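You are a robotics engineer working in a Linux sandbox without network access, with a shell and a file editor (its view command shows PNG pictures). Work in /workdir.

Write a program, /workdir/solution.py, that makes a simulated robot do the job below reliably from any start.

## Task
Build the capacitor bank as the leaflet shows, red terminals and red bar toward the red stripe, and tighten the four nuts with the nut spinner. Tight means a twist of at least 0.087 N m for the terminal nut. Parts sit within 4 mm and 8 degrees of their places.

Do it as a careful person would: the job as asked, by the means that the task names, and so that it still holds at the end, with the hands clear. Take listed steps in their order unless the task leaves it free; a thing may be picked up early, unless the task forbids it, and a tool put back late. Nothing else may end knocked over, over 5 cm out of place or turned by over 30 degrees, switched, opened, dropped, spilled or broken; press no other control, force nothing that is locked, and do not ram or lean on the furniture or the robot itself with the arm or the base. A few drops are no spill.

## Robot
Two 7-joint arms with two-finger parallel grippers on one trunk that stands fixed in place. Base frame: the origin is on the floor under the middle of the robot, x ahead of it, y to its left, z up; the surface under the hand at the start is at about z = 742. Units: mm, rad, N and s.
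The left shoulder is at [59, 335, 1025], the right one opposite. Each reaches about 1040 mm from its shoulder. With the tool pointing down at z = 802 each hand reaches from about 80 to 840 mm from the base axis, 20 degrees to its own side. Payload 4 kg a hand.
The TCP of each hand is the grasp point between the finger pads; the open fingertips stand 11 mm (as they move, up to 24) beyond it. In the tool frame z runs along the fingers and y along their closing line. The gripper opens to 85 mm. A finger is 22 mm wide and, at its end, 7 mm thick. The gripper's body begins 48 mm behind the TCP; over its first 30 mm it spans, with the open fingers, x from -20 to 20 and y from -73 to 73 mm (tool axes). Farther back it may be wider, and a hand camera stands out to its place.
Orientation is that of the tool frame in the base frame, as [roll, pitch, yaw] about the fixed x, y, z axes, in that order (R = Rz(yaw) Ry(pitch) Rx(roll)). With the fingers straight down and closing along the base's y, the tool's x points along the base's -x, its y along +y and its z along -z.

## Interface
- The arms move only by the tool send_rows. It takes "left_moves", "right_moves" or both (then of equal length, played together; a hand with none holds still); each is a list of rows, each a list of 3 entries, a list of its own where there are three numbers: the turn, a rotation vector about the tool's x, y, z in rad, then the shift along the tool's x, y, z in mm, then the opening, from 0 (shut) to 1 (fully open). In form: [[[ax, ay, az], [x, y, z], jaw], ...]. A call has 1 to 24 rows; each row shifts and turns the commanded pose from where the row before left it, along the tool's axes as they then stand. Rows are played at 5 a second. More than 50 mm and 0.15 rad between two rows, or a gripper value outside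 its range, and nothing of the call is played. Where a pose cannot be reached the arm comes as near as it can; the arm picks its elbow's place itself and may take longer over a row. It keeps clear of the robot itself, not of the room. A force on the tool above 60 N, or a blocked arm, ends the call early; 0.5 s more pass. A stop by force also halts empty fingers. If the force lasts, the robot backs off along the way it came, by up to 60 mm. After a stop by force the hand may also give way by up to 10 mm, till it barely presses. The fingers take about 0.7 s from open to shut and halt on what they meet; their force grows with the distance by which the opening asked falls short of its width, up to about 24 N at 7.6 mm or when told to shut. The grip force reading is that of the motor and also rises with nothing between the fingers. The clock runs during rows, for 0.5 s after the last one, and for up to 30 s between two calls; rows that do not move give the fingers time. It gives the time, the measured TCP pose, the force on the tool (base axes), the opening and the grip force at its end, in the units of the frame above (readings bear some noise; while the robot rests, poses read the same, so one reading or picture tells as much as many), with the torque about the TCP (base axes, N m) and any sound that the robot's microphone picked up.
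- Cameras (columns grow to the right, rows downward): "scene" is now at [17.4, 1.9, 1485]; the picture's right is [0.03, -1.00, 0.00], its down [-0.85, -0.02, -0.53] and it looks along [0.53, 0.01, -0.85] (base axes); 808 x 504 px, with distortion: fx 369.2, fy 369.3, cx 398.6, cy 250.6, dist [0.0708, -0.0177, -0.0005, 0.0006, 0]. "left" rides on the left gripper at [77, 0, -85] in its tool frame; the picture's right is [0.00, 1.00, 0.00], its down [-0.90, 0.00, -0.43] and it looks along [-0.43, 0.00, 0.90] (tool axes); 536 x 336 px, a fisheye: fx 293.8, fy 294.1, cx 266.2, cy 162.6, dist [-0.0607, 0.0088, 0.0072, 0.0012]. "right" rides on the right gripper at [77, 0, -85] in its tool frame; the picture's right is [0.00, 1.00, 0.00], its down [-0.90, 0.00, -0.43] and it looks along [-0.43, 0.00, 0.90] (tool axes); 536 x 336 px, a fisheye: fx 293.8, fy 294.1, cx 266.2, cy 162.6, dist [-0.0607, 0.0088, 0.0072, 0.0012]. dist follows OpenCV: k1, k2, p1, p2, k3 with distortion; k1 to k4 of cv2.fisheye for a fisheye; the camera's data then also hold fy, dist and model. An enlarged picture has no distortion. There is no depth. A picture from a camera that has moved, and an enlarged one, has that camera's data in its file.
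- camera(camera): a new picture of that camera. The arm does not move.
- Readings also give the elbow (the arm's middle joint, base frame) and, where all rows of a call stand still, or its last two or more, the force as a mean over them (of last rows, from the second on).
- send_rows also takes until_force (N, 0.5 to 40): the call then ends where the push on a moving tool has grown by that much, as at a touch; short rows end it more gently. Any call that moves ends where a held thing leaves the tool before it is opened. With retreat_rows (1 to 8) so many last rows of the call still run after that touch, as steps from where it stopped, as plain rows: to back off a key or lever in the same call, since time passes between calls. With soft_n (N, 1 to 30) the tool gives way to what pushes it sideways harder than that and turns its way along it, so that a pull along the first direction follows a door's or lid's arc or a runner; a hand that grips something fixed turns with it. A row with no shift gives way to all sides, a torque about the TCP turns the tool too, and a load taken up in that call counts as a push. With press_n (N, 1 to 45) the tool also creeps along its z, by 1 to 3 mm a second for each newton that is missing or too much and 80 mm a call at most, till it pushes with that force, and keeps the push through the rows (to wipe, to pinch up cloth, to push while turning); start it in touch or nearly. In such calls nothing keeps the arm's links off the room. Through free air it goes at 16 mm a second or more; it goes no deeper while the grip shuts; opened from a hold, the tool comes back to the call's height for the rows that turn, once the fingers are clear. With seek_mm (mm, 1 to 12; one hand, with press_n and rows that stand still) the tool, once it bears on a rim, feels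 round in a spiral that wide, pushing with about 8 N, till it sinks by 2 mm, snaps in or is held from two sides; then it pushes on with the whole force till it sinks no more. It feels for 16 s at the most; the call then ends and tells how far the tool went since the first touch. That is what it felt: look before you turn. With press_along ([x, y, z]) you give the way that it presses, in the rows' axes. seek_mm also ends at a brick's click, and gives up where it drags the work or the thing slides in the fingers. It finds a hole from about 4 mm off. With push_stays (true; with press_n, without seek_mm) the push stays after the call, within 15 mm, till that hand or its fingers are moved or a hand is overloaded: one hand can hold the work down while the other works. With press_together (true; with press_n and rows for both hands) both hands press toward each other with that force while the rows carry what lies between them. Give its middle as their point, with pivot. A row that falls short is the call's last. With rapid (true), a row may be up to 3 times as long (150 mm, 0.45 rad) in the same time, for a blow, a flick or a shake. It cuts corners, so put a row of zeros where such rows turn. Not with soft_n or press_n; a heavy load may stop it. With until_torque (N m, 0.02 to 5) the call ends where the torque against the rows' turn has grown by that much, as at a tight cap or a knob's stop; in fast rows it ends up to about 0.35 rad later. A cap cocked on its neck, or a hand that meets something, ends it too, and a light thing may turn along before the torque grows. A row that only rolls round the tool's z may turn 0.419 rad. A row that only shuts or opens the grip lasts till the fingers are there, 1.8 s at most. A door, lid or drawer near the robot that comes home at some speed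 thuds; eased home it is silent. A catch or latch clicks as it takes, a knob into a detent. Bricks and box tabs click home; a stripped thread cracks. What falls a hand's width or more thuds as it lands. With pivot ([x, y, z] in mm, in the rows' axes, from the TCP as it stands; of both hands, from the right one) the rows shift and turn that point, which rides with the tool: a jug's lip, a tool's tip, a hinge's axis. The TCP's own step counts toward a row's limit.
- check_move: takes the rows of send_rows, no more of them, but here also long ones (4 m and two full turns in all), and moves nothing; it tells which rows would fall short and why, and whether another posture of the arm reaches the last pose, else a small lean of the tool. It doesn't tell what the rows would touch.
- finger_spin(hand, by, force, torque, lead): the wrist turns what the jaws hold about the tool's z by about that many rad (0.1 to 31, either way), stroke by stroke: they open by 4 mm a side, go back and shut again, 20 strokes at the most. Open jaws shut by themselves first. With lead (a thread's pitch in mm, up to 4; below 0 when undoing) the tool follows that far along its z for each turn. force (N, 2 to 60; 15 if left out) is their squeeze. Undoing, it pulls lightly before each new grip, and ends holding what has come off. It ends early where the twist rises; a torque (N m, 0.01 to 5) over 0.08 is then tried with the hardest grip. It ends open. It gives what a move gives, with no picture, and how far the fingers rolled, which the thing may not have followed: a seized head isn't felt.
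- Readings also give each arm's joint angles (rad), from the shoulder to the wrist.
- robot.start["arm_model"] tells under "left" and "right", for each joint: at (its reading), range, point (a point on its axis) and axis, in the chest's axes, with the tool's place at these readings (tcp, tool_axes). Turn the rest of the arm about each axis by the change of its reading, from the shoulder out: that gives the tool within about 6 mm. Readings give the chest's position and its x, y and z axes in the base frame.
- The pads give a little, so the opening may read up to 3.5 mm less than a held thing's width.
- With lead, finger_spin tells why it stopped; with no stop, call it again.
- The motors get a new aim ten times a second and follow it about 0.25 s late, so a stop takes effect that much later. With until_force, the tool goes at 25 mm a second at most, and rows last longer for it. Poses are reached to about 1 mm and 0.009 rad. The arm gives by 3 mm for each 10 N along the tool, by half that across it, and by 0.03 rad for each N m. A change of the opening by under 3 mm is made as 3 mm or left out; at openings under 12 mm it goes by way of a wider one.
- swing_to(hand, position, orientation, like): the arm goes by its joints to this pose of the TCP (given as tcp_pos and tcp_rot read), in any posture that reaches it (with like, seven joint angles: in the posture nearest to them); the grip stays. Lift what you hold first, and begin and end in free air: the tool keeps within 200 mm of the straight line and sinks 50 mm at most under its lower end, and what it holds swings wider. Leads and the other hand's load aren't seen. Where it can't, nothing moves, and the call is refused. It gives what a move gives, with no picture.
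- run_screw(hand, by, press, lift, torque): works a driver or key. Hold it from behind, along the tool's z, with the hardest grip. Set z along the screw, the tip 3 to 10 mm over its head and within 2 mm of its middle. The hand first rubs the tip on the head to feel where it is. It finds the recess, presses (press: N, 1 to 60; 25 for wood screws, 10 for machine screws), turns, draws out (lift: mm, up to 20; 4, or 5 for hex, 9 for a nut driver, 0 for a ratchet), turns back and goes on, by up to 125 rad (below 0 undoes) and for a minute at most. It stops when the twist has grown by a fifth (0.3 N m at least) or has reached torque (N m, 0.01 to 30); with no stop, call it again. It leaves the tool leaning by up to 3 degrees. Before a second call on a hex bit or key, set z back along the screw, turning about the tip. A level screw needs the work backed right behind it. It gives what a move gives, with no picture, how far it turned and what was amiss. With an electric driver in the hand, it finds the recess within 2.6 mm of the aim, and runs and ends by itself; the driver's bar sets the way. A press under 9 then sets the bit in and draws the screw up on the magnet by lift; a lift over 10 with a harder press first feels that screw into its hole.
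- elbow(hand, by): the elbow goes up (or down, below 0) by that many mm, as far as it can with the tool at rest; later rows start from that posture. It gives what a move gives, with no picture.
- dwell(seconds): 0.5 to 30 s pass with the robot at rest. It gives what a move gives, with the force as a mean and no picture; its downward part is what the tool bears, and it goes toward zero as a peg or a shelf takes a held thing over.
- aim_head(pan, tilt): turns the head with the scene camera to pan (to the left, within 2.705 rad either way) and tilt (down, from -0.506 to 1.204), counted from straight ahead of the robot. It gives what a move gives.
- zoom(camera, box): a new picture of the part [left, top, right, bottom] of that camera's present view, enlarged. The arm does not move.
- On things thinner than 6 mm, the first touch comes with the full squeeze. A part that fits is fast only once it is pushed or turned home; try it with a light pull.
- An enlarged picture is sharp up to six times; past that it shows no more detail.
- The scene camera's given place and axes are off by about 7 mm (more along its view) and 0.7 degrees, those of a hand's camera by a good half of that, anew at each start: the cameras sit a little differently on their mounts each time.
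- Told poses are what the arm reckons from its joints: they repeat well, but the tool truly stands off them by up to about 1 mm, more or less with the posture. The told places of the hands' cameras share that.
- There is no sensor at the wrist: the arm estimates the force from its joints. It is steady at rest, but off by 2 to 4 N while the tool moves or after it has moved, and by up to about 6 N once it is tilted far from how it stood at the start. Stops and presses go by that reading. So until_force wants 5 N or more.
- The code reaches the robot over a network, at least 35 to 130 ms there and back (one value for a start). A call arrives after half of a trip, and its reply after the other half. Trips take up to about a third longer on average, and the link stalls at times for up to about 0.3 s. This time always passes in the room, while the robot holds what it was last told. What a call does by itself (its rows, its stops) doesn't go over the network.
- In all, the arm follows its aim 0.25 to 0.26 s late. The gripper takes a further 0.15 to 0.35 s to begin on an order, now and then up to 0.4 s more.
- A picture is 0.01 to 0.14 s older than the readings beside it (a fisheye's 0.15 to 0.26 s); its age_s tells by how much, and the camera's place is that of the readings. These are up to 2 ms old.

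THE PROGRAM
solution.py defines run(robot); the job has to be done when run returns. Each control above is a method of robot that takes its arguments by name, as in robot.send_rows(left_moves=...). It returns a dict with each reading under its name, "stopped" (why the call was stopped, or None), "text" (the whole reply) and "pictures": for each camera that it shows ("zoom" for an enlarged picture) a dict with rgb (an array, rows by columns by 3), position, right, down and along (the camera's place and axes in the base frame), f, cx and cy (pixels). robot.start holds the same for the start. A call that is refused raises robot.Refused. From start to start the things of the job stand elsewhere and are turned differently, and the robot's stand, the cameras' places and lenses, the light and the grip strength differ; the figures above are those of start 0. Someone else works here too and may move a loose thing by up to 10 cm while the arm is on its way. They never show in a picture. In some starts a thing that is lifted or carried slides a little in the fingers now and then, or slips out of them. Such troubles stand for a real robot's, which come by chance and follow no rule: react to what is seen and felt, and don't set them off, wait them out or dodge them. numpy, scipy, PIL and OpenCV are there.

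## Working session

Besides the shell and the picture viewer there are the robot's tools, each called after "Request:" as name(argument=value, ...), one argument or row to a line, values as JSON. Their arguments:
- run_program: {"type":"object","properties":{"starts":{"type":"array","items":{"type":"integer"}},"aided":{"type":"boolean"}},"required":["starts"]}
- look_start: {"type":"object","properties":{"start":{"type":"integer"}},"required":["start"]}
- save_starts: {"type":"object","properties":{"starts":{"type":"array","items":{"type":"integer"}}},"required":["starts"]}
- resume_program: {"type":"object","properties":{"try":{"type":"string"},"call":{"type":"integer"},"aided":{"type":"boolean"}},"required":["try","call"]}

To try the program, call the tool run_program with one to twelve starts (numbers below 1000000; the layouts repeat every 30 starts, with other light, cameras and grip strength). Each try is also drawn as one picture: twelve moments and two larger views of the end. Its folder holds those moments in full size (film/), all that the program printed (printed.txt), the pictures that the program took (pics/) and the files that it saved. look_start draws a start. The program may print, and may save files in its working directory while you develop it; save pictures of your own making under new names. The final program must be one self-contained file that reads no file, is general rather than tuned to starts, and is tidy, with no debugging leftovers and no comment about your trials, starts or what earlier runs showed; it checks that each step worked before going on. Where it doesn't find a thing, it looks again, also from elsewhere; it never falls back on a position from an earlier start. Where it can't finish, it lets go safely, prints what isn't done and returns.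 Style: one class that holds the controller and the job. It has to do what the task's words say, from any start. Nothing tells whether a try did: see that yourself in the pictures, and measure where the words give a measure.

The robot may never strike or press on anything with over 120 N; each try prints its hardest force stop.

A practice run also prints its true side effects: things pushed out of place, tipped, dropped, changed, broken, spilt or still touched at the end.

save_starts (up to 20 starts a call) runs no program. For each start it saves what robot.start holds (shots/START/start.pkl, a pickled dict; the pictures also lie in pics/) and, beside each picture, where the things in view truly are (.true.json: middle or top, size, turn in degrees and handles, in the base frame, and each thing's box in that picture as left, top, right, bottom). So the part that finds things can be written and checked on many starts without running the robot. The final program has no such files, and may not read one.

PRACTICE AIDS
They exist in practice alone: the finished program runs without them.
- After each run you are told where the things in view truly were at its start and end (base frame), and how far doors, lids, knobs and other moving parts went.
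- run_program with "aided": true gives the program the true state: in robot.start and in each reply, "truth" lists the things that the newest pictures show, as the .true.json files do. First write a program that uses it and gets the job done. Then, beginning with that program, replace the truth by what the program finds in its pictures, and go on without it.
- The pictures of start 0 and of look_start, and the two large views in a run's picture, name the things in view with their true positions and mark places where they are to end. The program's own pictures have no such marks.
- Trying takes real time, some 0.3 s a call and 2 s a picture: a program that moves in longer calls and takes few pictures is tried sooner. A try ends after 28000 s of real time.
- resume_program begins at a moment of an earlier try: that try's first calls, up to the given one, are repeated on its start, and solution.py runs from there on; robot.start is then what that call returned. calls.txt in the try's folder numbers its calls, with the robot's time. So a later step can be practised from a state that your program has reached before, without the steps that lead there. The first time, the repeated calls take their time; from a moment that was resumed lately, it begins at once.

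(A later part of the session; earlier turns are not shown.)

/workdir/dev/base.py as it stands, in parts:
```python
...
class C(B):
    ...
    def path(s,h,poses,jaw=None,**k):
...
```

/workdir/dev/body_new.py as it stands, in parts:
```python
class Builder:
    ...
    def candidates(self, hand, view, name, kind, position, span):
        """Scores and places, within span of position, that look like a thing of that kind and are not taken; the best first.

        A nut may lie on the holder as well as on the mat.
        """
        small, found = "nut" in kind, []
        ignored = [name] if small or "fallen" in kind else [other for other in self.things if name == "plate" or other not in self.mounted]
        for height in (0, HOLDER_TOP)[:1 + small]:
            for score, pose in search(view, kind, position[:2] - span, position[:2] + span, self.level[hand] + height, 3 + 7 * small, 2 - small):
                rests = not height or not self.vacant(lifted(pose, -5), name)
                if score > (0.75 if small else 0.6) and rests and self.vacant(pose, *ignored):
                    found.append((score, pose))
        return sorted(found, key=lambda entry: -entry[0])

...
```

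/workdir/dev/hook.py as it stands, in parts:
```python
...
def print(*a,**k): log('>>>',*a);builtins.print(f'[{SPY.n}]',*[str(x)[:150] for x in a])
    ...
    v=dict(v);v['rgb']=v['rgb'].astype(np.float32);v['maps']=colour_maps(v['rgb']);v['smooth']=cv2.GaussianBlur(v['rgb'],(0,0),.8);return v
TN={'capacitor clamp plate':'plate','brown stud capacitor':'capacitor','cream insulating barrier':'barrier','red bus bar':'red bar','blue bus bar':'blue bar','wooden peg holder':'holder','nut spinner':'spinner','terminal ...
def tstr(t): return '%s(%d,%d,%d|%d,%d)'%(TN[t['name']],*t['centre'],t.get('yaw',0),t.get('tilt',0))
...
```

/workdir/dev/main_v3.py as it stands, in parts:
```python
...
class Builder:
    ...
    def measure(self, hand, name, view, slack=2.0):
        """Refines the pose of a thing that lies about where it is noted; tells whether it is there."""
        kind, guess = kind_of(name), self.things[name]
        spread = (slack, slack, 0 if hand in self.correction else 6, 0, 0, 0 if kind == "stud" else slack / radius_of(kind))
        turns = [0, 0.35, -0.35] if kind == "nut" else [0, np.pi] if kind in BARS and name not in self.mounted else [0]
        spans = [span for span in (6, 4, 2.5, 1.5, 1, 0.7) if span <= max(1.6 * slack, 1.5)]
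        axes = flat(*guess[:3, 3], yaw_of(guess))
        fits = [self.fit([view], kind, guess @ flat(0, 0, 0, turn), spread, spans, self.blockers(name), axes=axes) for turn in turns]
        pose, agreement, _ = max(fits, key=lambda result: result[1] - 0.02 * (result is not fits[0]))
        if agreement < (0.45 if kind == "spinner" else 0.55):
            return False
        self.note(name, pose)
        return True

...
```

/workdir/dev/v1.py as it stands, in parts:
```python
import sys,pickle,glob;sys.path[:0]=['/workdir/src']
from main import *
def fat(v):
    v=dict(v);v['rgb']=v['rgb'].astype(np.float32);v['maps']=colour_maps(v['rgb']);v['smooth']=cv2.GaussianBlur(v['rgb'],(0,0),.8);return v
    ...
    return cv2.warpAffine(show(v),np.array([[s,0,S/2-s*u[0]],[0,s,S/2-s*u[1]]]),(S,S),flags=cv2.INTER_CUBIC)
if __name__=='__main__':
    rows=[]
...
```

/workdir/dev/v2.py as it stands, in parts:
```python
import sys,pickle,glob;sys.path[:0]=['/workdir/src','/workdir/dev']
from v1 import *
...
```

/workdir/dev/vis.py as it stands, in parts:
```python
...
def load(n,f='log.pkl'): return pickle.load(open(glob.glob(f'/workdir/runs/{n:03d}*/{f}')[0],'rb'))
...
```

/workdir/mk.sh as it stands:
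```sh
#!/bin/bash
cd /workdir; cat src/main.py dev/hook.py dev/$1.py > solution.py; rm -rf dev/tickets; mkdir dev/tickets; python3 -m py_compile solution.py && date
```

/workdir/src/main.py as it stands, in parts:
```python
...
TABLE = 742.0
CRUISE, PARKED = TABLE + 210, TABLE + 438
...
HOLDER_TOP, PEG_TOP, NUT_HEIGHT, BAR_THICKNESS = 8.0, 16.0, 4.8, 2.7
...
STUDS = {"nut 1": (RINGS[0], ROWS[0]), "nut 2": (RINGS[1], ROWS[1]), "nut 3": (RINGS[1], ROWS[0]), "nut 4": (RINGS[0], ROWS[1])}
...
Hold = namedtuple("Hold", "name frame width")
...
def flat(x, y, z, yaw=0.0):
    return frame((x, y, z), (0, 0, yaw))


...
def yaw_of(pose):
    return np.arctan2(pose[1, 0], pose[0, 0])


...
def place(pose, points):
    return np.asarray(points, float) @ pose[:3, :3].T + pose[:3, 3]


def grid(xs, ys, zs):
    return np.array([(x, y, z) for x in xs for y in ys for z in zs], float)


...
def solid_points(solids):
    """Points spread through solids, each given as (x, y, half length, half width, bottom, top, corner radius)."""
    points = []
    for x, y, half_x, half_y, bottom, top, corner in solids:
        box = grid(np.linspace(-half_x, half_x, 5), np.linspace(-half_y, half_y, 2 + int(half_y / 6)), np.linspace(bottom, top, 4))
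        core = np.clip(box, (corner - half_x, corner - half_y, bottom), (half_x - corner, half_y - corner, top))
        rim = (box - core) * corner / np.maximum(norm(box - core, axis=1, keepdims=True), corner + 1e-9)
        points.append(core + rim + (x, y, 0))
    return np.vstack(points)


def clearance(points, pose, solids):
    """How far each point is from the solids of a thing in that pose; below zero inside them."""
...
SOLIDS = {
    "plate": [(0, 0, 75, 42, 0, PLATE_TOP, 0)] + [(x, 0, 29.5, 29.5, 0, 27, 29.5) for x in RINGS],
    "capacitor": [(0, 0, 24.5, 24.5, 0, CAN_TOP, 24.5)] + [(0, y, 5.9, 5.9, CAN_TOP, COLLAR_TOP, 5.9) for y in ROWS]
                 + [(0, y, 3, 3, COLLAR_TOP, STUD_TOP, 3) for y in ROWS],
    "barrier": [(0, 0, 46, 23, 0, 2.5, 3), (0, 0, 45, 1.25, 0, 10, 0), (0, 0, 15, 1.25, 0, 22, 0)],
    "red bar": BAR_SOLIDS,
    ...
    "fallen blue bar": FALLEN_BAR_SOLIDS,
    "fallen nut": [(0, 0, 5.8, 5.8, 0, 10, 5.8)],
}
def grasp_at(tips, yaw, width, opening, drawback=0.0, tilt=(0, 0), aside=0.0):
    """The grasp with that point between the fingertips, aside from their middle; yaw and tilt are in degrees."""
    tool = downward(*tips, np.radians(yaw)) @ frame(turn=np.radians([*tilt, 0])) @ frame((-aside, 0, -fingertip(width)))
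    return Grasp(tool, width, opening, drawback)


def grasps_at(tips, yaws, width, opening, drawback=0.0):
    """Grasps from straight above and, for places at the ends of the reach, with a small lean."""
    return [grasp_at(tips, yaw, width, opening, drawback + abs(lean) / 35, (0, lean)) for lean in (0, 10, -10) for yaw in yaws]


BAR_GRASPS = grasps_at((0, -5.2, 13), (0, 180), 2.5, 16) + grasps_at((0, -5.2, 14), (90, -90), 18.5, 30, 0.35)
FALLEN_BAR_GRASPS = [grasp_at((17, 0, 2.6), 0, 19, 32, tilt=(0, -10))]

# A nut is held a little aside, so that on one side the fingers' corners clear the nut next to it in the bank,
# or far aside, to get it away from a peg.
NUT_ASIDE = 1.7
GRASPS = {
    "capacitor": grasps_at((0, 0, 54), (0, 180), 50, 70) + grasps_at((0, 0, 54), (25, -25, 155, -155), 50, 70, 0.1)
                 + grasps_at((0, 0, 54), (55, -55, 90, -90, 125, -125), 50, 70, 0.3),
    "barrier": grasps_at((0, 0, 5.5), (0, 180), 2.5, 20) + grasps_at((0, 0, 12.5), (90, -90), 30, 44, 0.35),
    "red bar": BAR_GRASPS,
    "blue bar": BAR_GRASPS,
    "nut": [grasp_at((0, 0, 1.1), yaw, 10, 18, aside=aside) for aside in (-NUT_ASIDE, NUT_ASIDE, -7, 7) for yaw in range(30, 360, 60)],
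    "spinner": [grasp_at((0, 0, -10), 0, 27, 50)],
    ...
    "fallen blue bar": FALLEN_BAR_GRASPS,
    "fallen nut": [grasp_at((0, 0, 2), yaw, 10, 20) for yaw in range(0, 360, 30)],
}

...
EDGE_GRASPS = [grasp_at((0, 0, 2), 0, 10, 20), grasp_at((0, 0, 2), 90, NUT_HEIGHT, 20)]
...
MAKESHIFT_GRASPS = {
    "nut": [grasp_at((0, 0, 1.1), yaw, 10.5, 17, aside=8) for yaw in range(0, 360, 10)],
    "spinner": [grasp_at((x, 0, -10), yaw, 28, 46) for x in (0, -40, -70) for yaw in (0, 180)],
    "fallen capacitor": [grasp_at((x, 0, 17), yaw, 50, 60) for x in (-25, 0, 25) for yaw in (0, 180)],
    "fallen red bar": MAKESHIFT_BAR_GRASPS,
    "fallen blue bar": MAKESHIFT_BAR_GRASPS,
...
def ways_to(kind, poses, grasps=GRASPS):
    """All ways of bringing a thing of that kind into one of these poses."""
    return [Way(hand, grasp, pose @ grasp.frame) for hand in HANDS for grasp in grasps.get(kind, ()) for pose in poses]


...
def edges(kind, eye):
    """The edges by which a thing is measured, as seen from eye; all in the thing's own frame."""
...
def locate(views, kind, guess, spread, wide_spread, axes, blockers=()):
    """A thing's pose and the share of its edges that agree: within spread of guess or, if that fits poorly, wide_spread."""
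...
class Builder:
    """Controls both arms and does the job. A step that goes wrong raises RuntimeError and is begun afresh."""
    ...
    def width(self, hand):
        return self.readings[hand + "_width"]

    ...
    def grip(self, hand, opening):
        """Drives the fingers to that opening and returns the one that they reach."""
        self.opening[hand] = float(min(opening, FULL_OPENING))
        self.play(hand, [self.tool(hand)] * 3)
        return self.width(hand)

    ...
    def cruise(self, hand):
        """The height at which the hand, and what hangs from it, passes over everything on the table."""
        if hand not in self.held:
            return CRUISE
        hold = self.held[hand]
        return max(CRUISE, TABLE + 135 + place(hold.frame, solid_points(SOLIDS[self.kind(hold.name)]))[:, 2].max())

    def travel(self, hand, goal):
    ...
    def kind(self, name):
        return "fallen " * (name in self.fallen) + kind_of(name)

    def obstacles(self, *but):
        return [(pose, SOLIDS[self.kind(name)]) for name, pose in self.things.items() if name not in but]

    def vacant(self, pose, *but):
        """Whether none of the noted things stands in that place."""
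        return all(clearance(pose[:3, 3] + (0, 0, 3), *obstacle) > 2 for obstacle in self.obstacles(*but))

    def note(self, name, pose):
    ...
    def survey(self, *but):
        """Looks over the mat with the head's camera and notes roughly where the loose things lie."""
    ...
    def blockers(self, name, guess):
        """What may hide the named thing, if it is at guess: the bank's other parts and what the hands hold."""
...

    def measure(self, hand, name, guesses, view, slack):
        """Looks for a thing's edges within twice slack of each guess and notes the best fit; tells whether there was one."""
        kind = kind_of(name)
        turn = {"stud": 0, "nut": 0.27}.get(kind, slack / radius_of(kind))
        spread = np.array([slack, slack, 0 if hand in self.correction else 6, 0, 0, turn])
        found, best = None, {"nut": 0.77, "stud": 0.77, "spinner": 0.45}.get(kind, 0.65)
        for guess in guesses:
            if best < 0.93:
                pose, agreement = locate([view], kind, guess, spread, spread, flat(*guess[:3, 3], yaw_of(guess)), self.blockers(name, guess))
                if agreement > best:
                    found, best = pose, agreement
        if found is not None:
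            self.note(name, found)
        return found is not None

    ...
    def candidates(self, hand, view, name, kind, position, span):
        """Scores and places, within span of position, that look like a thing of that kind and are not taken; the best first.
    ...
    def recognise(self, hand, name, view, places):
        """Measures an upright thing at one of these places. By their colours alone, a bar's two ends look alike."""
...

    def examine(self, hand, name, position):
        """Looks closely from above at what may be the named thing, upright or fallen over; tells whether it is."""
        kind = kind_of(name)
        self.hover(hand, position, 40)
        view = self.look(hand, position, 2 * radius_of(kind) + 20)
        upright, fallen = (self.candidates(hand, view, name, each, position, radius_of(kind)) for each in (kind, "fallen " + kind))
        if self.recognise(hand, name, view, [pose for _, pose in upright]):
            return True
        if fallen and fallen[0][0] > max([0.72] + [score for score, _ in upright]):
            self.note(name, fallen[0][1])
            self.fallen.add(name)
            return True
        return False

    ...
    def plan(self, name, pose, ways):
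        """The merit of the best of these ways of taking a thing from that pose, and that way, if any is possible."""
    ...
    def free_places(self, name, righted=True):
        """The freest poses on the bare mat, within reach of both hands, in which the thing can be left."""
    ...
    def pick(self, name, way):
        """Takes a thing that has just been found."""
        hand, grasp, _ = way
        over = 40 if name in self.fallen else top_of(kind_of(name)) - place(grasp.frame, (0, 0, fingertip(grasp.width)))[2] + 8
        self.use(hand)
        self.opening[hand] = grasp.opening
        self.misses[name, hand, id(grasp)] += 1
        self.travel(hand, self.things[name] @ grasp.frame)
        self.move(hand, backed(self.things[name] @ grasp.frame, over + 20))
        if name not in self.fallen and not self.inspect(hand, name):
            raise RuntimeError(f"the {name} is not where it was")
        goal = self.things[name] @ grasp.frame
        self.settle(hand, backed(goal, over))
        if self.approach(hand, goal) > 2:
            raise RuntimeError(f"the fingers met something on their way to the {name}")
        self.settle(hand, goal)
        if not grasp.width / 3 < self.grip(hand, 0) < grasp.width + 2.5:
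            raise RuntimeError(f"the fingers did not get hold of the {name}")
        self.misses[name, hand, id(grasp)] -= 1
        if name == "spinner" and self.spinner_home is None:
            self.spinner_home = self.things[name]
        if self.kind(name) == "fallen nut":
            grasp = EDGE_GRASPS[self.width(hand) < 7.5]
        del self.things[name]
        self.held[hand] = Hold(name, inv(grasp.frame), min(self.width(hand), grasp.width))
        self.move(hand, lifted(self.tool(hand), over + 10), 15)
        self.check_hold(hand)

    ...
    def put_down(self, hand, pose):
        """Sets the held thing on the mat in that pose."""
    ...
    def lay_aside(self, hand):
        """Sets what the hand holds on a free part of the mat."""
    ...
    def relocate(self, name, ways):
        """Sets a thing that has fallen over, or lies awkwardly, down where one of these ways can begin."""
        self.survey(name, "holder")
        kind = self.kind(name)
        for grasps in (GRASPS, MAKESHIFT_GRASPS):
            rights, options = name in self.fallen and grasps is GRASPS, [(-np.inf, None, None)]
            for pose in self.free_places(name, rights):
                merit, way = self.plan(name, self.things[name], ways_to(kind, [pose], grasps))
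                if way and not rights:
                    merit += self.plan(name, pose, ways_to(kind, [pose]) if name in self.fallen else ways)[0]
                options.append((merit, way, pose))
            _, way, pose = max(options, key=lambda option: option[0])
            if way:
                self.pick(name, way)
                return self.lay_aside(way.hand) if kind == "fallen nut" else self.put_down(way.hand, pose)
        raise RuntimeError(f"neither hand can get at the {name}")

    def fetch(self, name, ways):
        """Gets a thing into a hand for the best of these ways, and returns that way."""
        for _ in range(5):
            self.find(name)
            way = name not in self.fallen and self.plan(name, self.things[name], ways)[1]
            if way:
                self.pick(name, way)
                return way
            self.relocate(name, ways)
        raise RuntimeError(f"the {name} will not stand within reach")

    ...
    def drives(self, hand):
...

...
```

```bash
cd /workdir && cp src/main.py dev/main_v6.py && python3 - <<'EOF'
s=open('src/main.py').read()
def rep(a,b,n=1):
    global s
    assert s.count(a)==n,(a,s.count(a))
    s=s.replace(a,b)
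rep('''        box = grid(np.linspace(-half_x, half_x, 5), np.linspace(-half_y, half_y, 2 + int(half_y / 6)), np.linspace(bottom, top, 4))
''','''        xs, ys = np.linspace(-half_x, half_x, 12 if half_y < 4 else 5), np.linspace(-half_y, half_y, 2 + int(half_y / 6))
        box = grid(xs, ys, np.linspace(bottom, top, 4))
''')
rep('''BAR_GRASPS = grasps_at((0, -5.2, 13)''','''def pinches(opening):
    """Grasps of a nut from all sides, by the fingers' middle or nearer their edges."""
    return [grasp_at((0, 0, 2.3), yaw, 10, opening, abs(aside) / 14, aside=aside) for aside in range(-9, 10, 3) for yaw in range(0, 360, 10)]


BAR_GRASPS = grasps_at((0, -5.2, 13)''')
rep('''# A nut is held a little aside, so that on one side the fingers' corners clear the nut next to it in the bank,
# or far aside, to get it away from a peg.
''','''# A nut is held a little aside, so that on one side the fingers' corners clear the nut next to it in the bank.
''')
rep("for aside in (-NUT_ASIDE, NUT_ASIDE, -7, 7) for yaw","for aside in (-NUT_ASIDE, NUT_ASIDE) for yaw")
rep('''    "fallen nut": [grasp_at((0, 0, 2), yaw, 10, 20) for yaw in range(0, 360, 30)],
''','''    "fallen nut": pinches(20),
''')
rep('''    "nut": [grasp_at((0, 0, 1.1), yaw, 10.5, 17, aside=8) for yaw in range(0, 360, 10)],
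''','''    "nut": pinches(14),
    "fallen nut": pinches(14),
''')
rep('''        """Whether none of the noted things stands in that place."""
        return all(clearance(pose[:3, 3] + (0, 0, 3), *obstacle) > 2 for obstacle in self.obstacles(*but))
''','''        """Whether none of the noted things stands in that place or reaches over it."""
        points = pose[:3, 3] + grid([0], [0], [3, 13])
        return all((clearance(points, *obstacle) > (2, 5)).all() for obstacle in self.obstacles(*but))
''')
rep('''        return max(CRUISE, TABLE + 135 + place(hold.frame, solid_points(SOLIDS[self.kind(hold.name)]))[:, 2].max())
''','''        hanging = place(hold.frame, solid_points(SOLIDS[self.kind(hold.name)]))[:, 2].max()
        return max(CRUISE, TABLE + hanging + (172 if self.drives(hand) else 135))
''')
rep('''        found, best = None, {"nut": 0.77,''','''        wide_spread = spread + np.array([0, 0, 0, 0.06, 0.06, 0]) * (kind == "nut")
        found, best = None, {"nut": 0.77,''')
rep('''                pose, agreement = locate([view], kind, guess, spread, spread, flat(*guess[:3, 3], yaw_of(guess)), self.blockers(name, guess))
''','''                axes = flat(*guess[:3, 3], yaw_of(guess))
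                pose, agreement = locate([view], kind, guess, spread, wide_spread, axes, self.blockers(name, guess))
''')
rep('''        if self.recognise(hand, name, view, [pose for _, pose in upright]):
''','''        if self.recognise(hand, name, view, [pose for _, pose in upright + fallen * (kind == "nut")]):
''')
rep('''        if not grasp.width / 3 < self.grip(hand, 0) < grasp.width + 2.5:
            raise RuntimeError(f"the fingers did not get hold of the {name}")
''','''        width = self.grip(hand, 0)
        if not grasp.width / 3 < width < grasp.width + 2.7 or (name in STUDS and NUT_HEIGHT + 0.7 < width < 7.5):
            raise RuntimeError(f"the fingers did not get hold of the {name}")
''')
rep('''            grasp = EDGE_GRASPS[self.width(hand) < 7.5]
        del self.things[name]
        self.held[hand] = Hold(name, inv(grasp.frame), min(self.width(hand), grasp.width))
''','''            grasp = EDGE_GRASPS[width < 7.5]
        del self.things[name]
        self.held[hand] = Hold(name, inv(grasp.frame), min(width, grasp.width))
''')
rep('''            rights, options = name in self.fallen and grasps is GRASPS, [(-np.inf, None, None)]
            for pose in self.free_places(name, rights):
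''','''            rights, options = name in self.fallen and grasps is GRASPS, [(-np.inf, None, None)]
            for pose in self.free_places(name, rights):
''')
rep('''                return self.lay_aside(way.hand) if kind == "fallen nut" else self.put_down(way.hand, pose)
        raise RuntimeError(f"neither hand can get at the {name}")
''','''                return self.put_down(way.hand, pose)
        raise RuntimeError(f"neither hand can get at the {name}")

    def relocate_nut(self, name):
        """Picks up a nut that stands on its edge or lies in a tight spot, and lays it flat on the mat."""
        self.survey(name, "holder")
        for grasps in (GRASPS, MAKESHIFT_GRASPS):
            way = self.plan(name, self.things[name], ways_to(self.kind(name), [self.things[name]], grasps))[1]
            if way:
                self.pick(name, way)
                return self.lay_aside(way.hand)
        raise RuntimeError(f"neither hand can get at the {name}")
''')
rep('''            self.relocate(name, ways)
        raise''','''            if name in STUDS:
                self.relocate_nut(name)
            else:
                self.relocate(name, ways)
        raise''')
open('src/main.py','w').write(s)
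EOF
cat > dev/v3.py <<'EOF'
# candidates of saved nut views with the present rules
import sys,pickle,glob;sys.path[:0]=['/workdir/src','/workdir/dev']
from v1 import *
import main,re
src=open('/workdir/src/main.py').read();exec(re.sub(r'score > \(0\.8\d* if small','score > (0.75 if small',src),main.__dict__)
from multiprocessing import Pool
def one(f):
    v,hand,name,pos,span,level,things,mounted,truth=pickle.load(open(f,'rb'))
    if 'nut' not in name: return []
    b=main.Builder.__new__(main.Builder);b.things=things;b.level={hand:level};b.mounted=mounted;b.fallen=set();v=fat(v);o=[]
    nuts=[t for t in truth if t['name']=='terminal nut']
    for kind in('nut','fallen nut'):
        for s,P in b.candidates(hand,v,name,kind,pos,span):
            t=min(nuts,key=lambda t:norm(P[:3,3]-t['centre']),default=None);d=norm(P[:3,3]-t['centre']) if t else 999
            o.append(('close' if span<50 else 'wide',kind,('TRUE' if d<10 else 'false')+(' edge' if d<10 and 45<t['tilt']<135 else ''),round(s,2),f[18:],tuple(int(x) for x in P[:3,3])))
    return o
if __name__=='__main__':
    fs=sorted(glob.glob('/workdir/runs/02[46]*/c*.pkl'));print(len(fs))
    R=sum(Pool(2).map(one,fs),[]);pickle.dump(R,open('/tmp/v3.pkl','wb'))
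    import collections;G=collections.defaultdict(list)
    for r in R: G[r[:3]].append(r[3:])
    for k in sorted(G):
        x=sorted(G[k],reverse=k[2]=='false');print(k,len(x),np.histogram([a[0] for a in x],[.75,.8,.84,.88,.92,.96,2])[0]);seen=set()
        for a in x:
            key=(a[1][:8],a[2][0]//15,a[2][1]//15)
            if key not in seen and len(seen)<5: seen.add(key);print('     ',*a)
EOF
OMP_NUM_THREADS=1 timeout 550 python3 dev/v3.py
```

```text
501
('close', 'fallen nut', 'TRUE') 11 [3 1 1 2 4 0]
      0.77 start193/c0475.pkl (498, 18, 741)
      0.77 start193/c0511.pkl (432, -248, 741)
      0.78 start192/c0553.pkl (477, -149, 741)
      0.8 start183/c0397.pkl (528, -26, 741)
      0.85 start192/c0472.pkl (558, -87, 749)
('close', 'fallen nut', 'TRUE edge') 12 [0 0 1 5 5 1]
      0.87 start187/c0697.pkl (681, 72, 742)
      0.9 start193/c0835.pkl (662, 197, 741)
('close', 'fallen nut', 'false') 14 [0 0 3 0 6 5]
      0.98 start194/c0785.pkl (418, -25, 741)
      0.98 start187/c0751.pkl (509, -292, 741)
      0.98 start183/c0673.pkl (305, -147, 741)
      0.96 start183/c0841.pkl (333, -154, 741)
      0.93 start210/c0598.pkl (382, -142, 741)
('close', 'nut', 'TRUE') 6 [0 0 0 0 0 6]
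      1.02 start183/c0397.pkl (525, -22, 741)
      1.02 start192/c0472.pkl (559, -89, 749)
      1.02 start192/c0553.pkl (474, -145, 741)
      1.02 start193/c0475.pkl (495, 23, 741)
      1.02 start193/c0511.pkl (428, -245, 741)
('close', 'nut', 'false') 16 [10  5  0  1  0  0]
      0.88 start183/c0755.pkl (449, -153, 741)
      0.82 start187/c0769.pkl (508, -294, 741)
      0.8 start194/c0785.pkl (414, -22, 741)
      0.8 start183/c0841.pkl (332, -155, 741)
      0.8 start183/c0673.pkl (307, -144, 741)
('wide', 'fallen nut', 'TRUE') 11 [0 4 1 1 1 4]
      0.8 start193/c0471.pkl (491, 22, 741)
      0.81 start183/c0393.pkl (528, -17, 741)
      0.81 start192/c0549.pkl (473, -139, 741)
      0.83 start215/c0490.pkl (676, -37, 741)
      0.87 start192/c0468.pkl (565, -88, 749)
('wide', 'fallen nut', 'TRUE edge') 32 [ 0  2 14 12  4  0]
      0.82 start187/c0641.pkl (682, 73, 742)
      0.87 start193/c0615.pkl (661, 198, 741)
      0.93 start187/c0693.pkl (681, 75, 742)
('wide', 'fallen nut', 'false') 986 [399 362 180  32   9   4]
      1.02 start210/c0537.pkl (478, 83, 741)
      0.98 start192/c0378.pkl (365, -101, 741)
      0.97 start215/c0370.pkl (350, -11, 741)
      0.97 start210/c0447.pkl (391, 113, 741)
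      0.95 start194/c0781.pkl (418, -24, 741)
('wide', 'nut', 'TRUE') 6 [0 0 0 0 1 5]
      0.95 start192/c0468.pkl (560, -90, 749)
      1.02 start183/c0393.pkl (525, -22, 741)
      1.02 start192/c0549.pkl (474, -145, 741)
      1.02 start193/c0471.pkl (496, 23, 741)
      1.02 start193/c0507.pkl (428, -245, 741)
('wide', 'nut', 'false') 224 [156  41  16   4   5   2]
      0.98 start210/c0537.pkl (478, 83, 741)
      0.96 start210/c0447.pkl (391, 114, 741)
      0.93 start192/c0378.pkl (366, -103, 741)
      0.93 start183/c0705.pkl (566, 106, 741)
      0.92 start183/c0907.pkl (572, 104, 741)
```

```bash
cd /workdir && ls && wc -l src/main.py && cat mk.sh && ls dev && ls tries 2>/dev/null | tail -20
```

```text
__pycache__
dev
mk.sh
mont.py
pics
pr.sh
runs
shots
solution.py
src
start0
1606 src/main.py
#!/bin/bash
cd /workdir; cat src/main.py dev/hook.py dev/$1.py > solution.py; rm -rf dev/tickets; mkdir dev/tickets; python3 -m py_compile solution.py && date
__pycache__
ba.py
base.py
body_new.py
col.py
d2.py
d3.py
d4.py
d5.py
d6.py
d7.py
d8.py
d9.py
dims.py
e1.py
e2.py
e3.py
h1.py
head_new.py
hook.py
hook_old.py
ik.py
lay.py
m1.py
m2.py
m3.py
m4.py
m5.py
main_v1.py
main_v2.py
main_v3.py
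main_v4.py
main_v5.py
main_v6.py
mock.py
s1.py
s2.py
s3.py
s4.py
t.py
tickets
v1.py
v2.py
v3.py
v4.py
v5.py
v6.py
v7.py
v8.py
vis.py
w1.py
w2.py
x1.py
x10.py
x11.py
x12.py
x13.py
x2.py
x3.py
x4.py
x5.py
x6.py
x7.py
x8.py
x9.py
```

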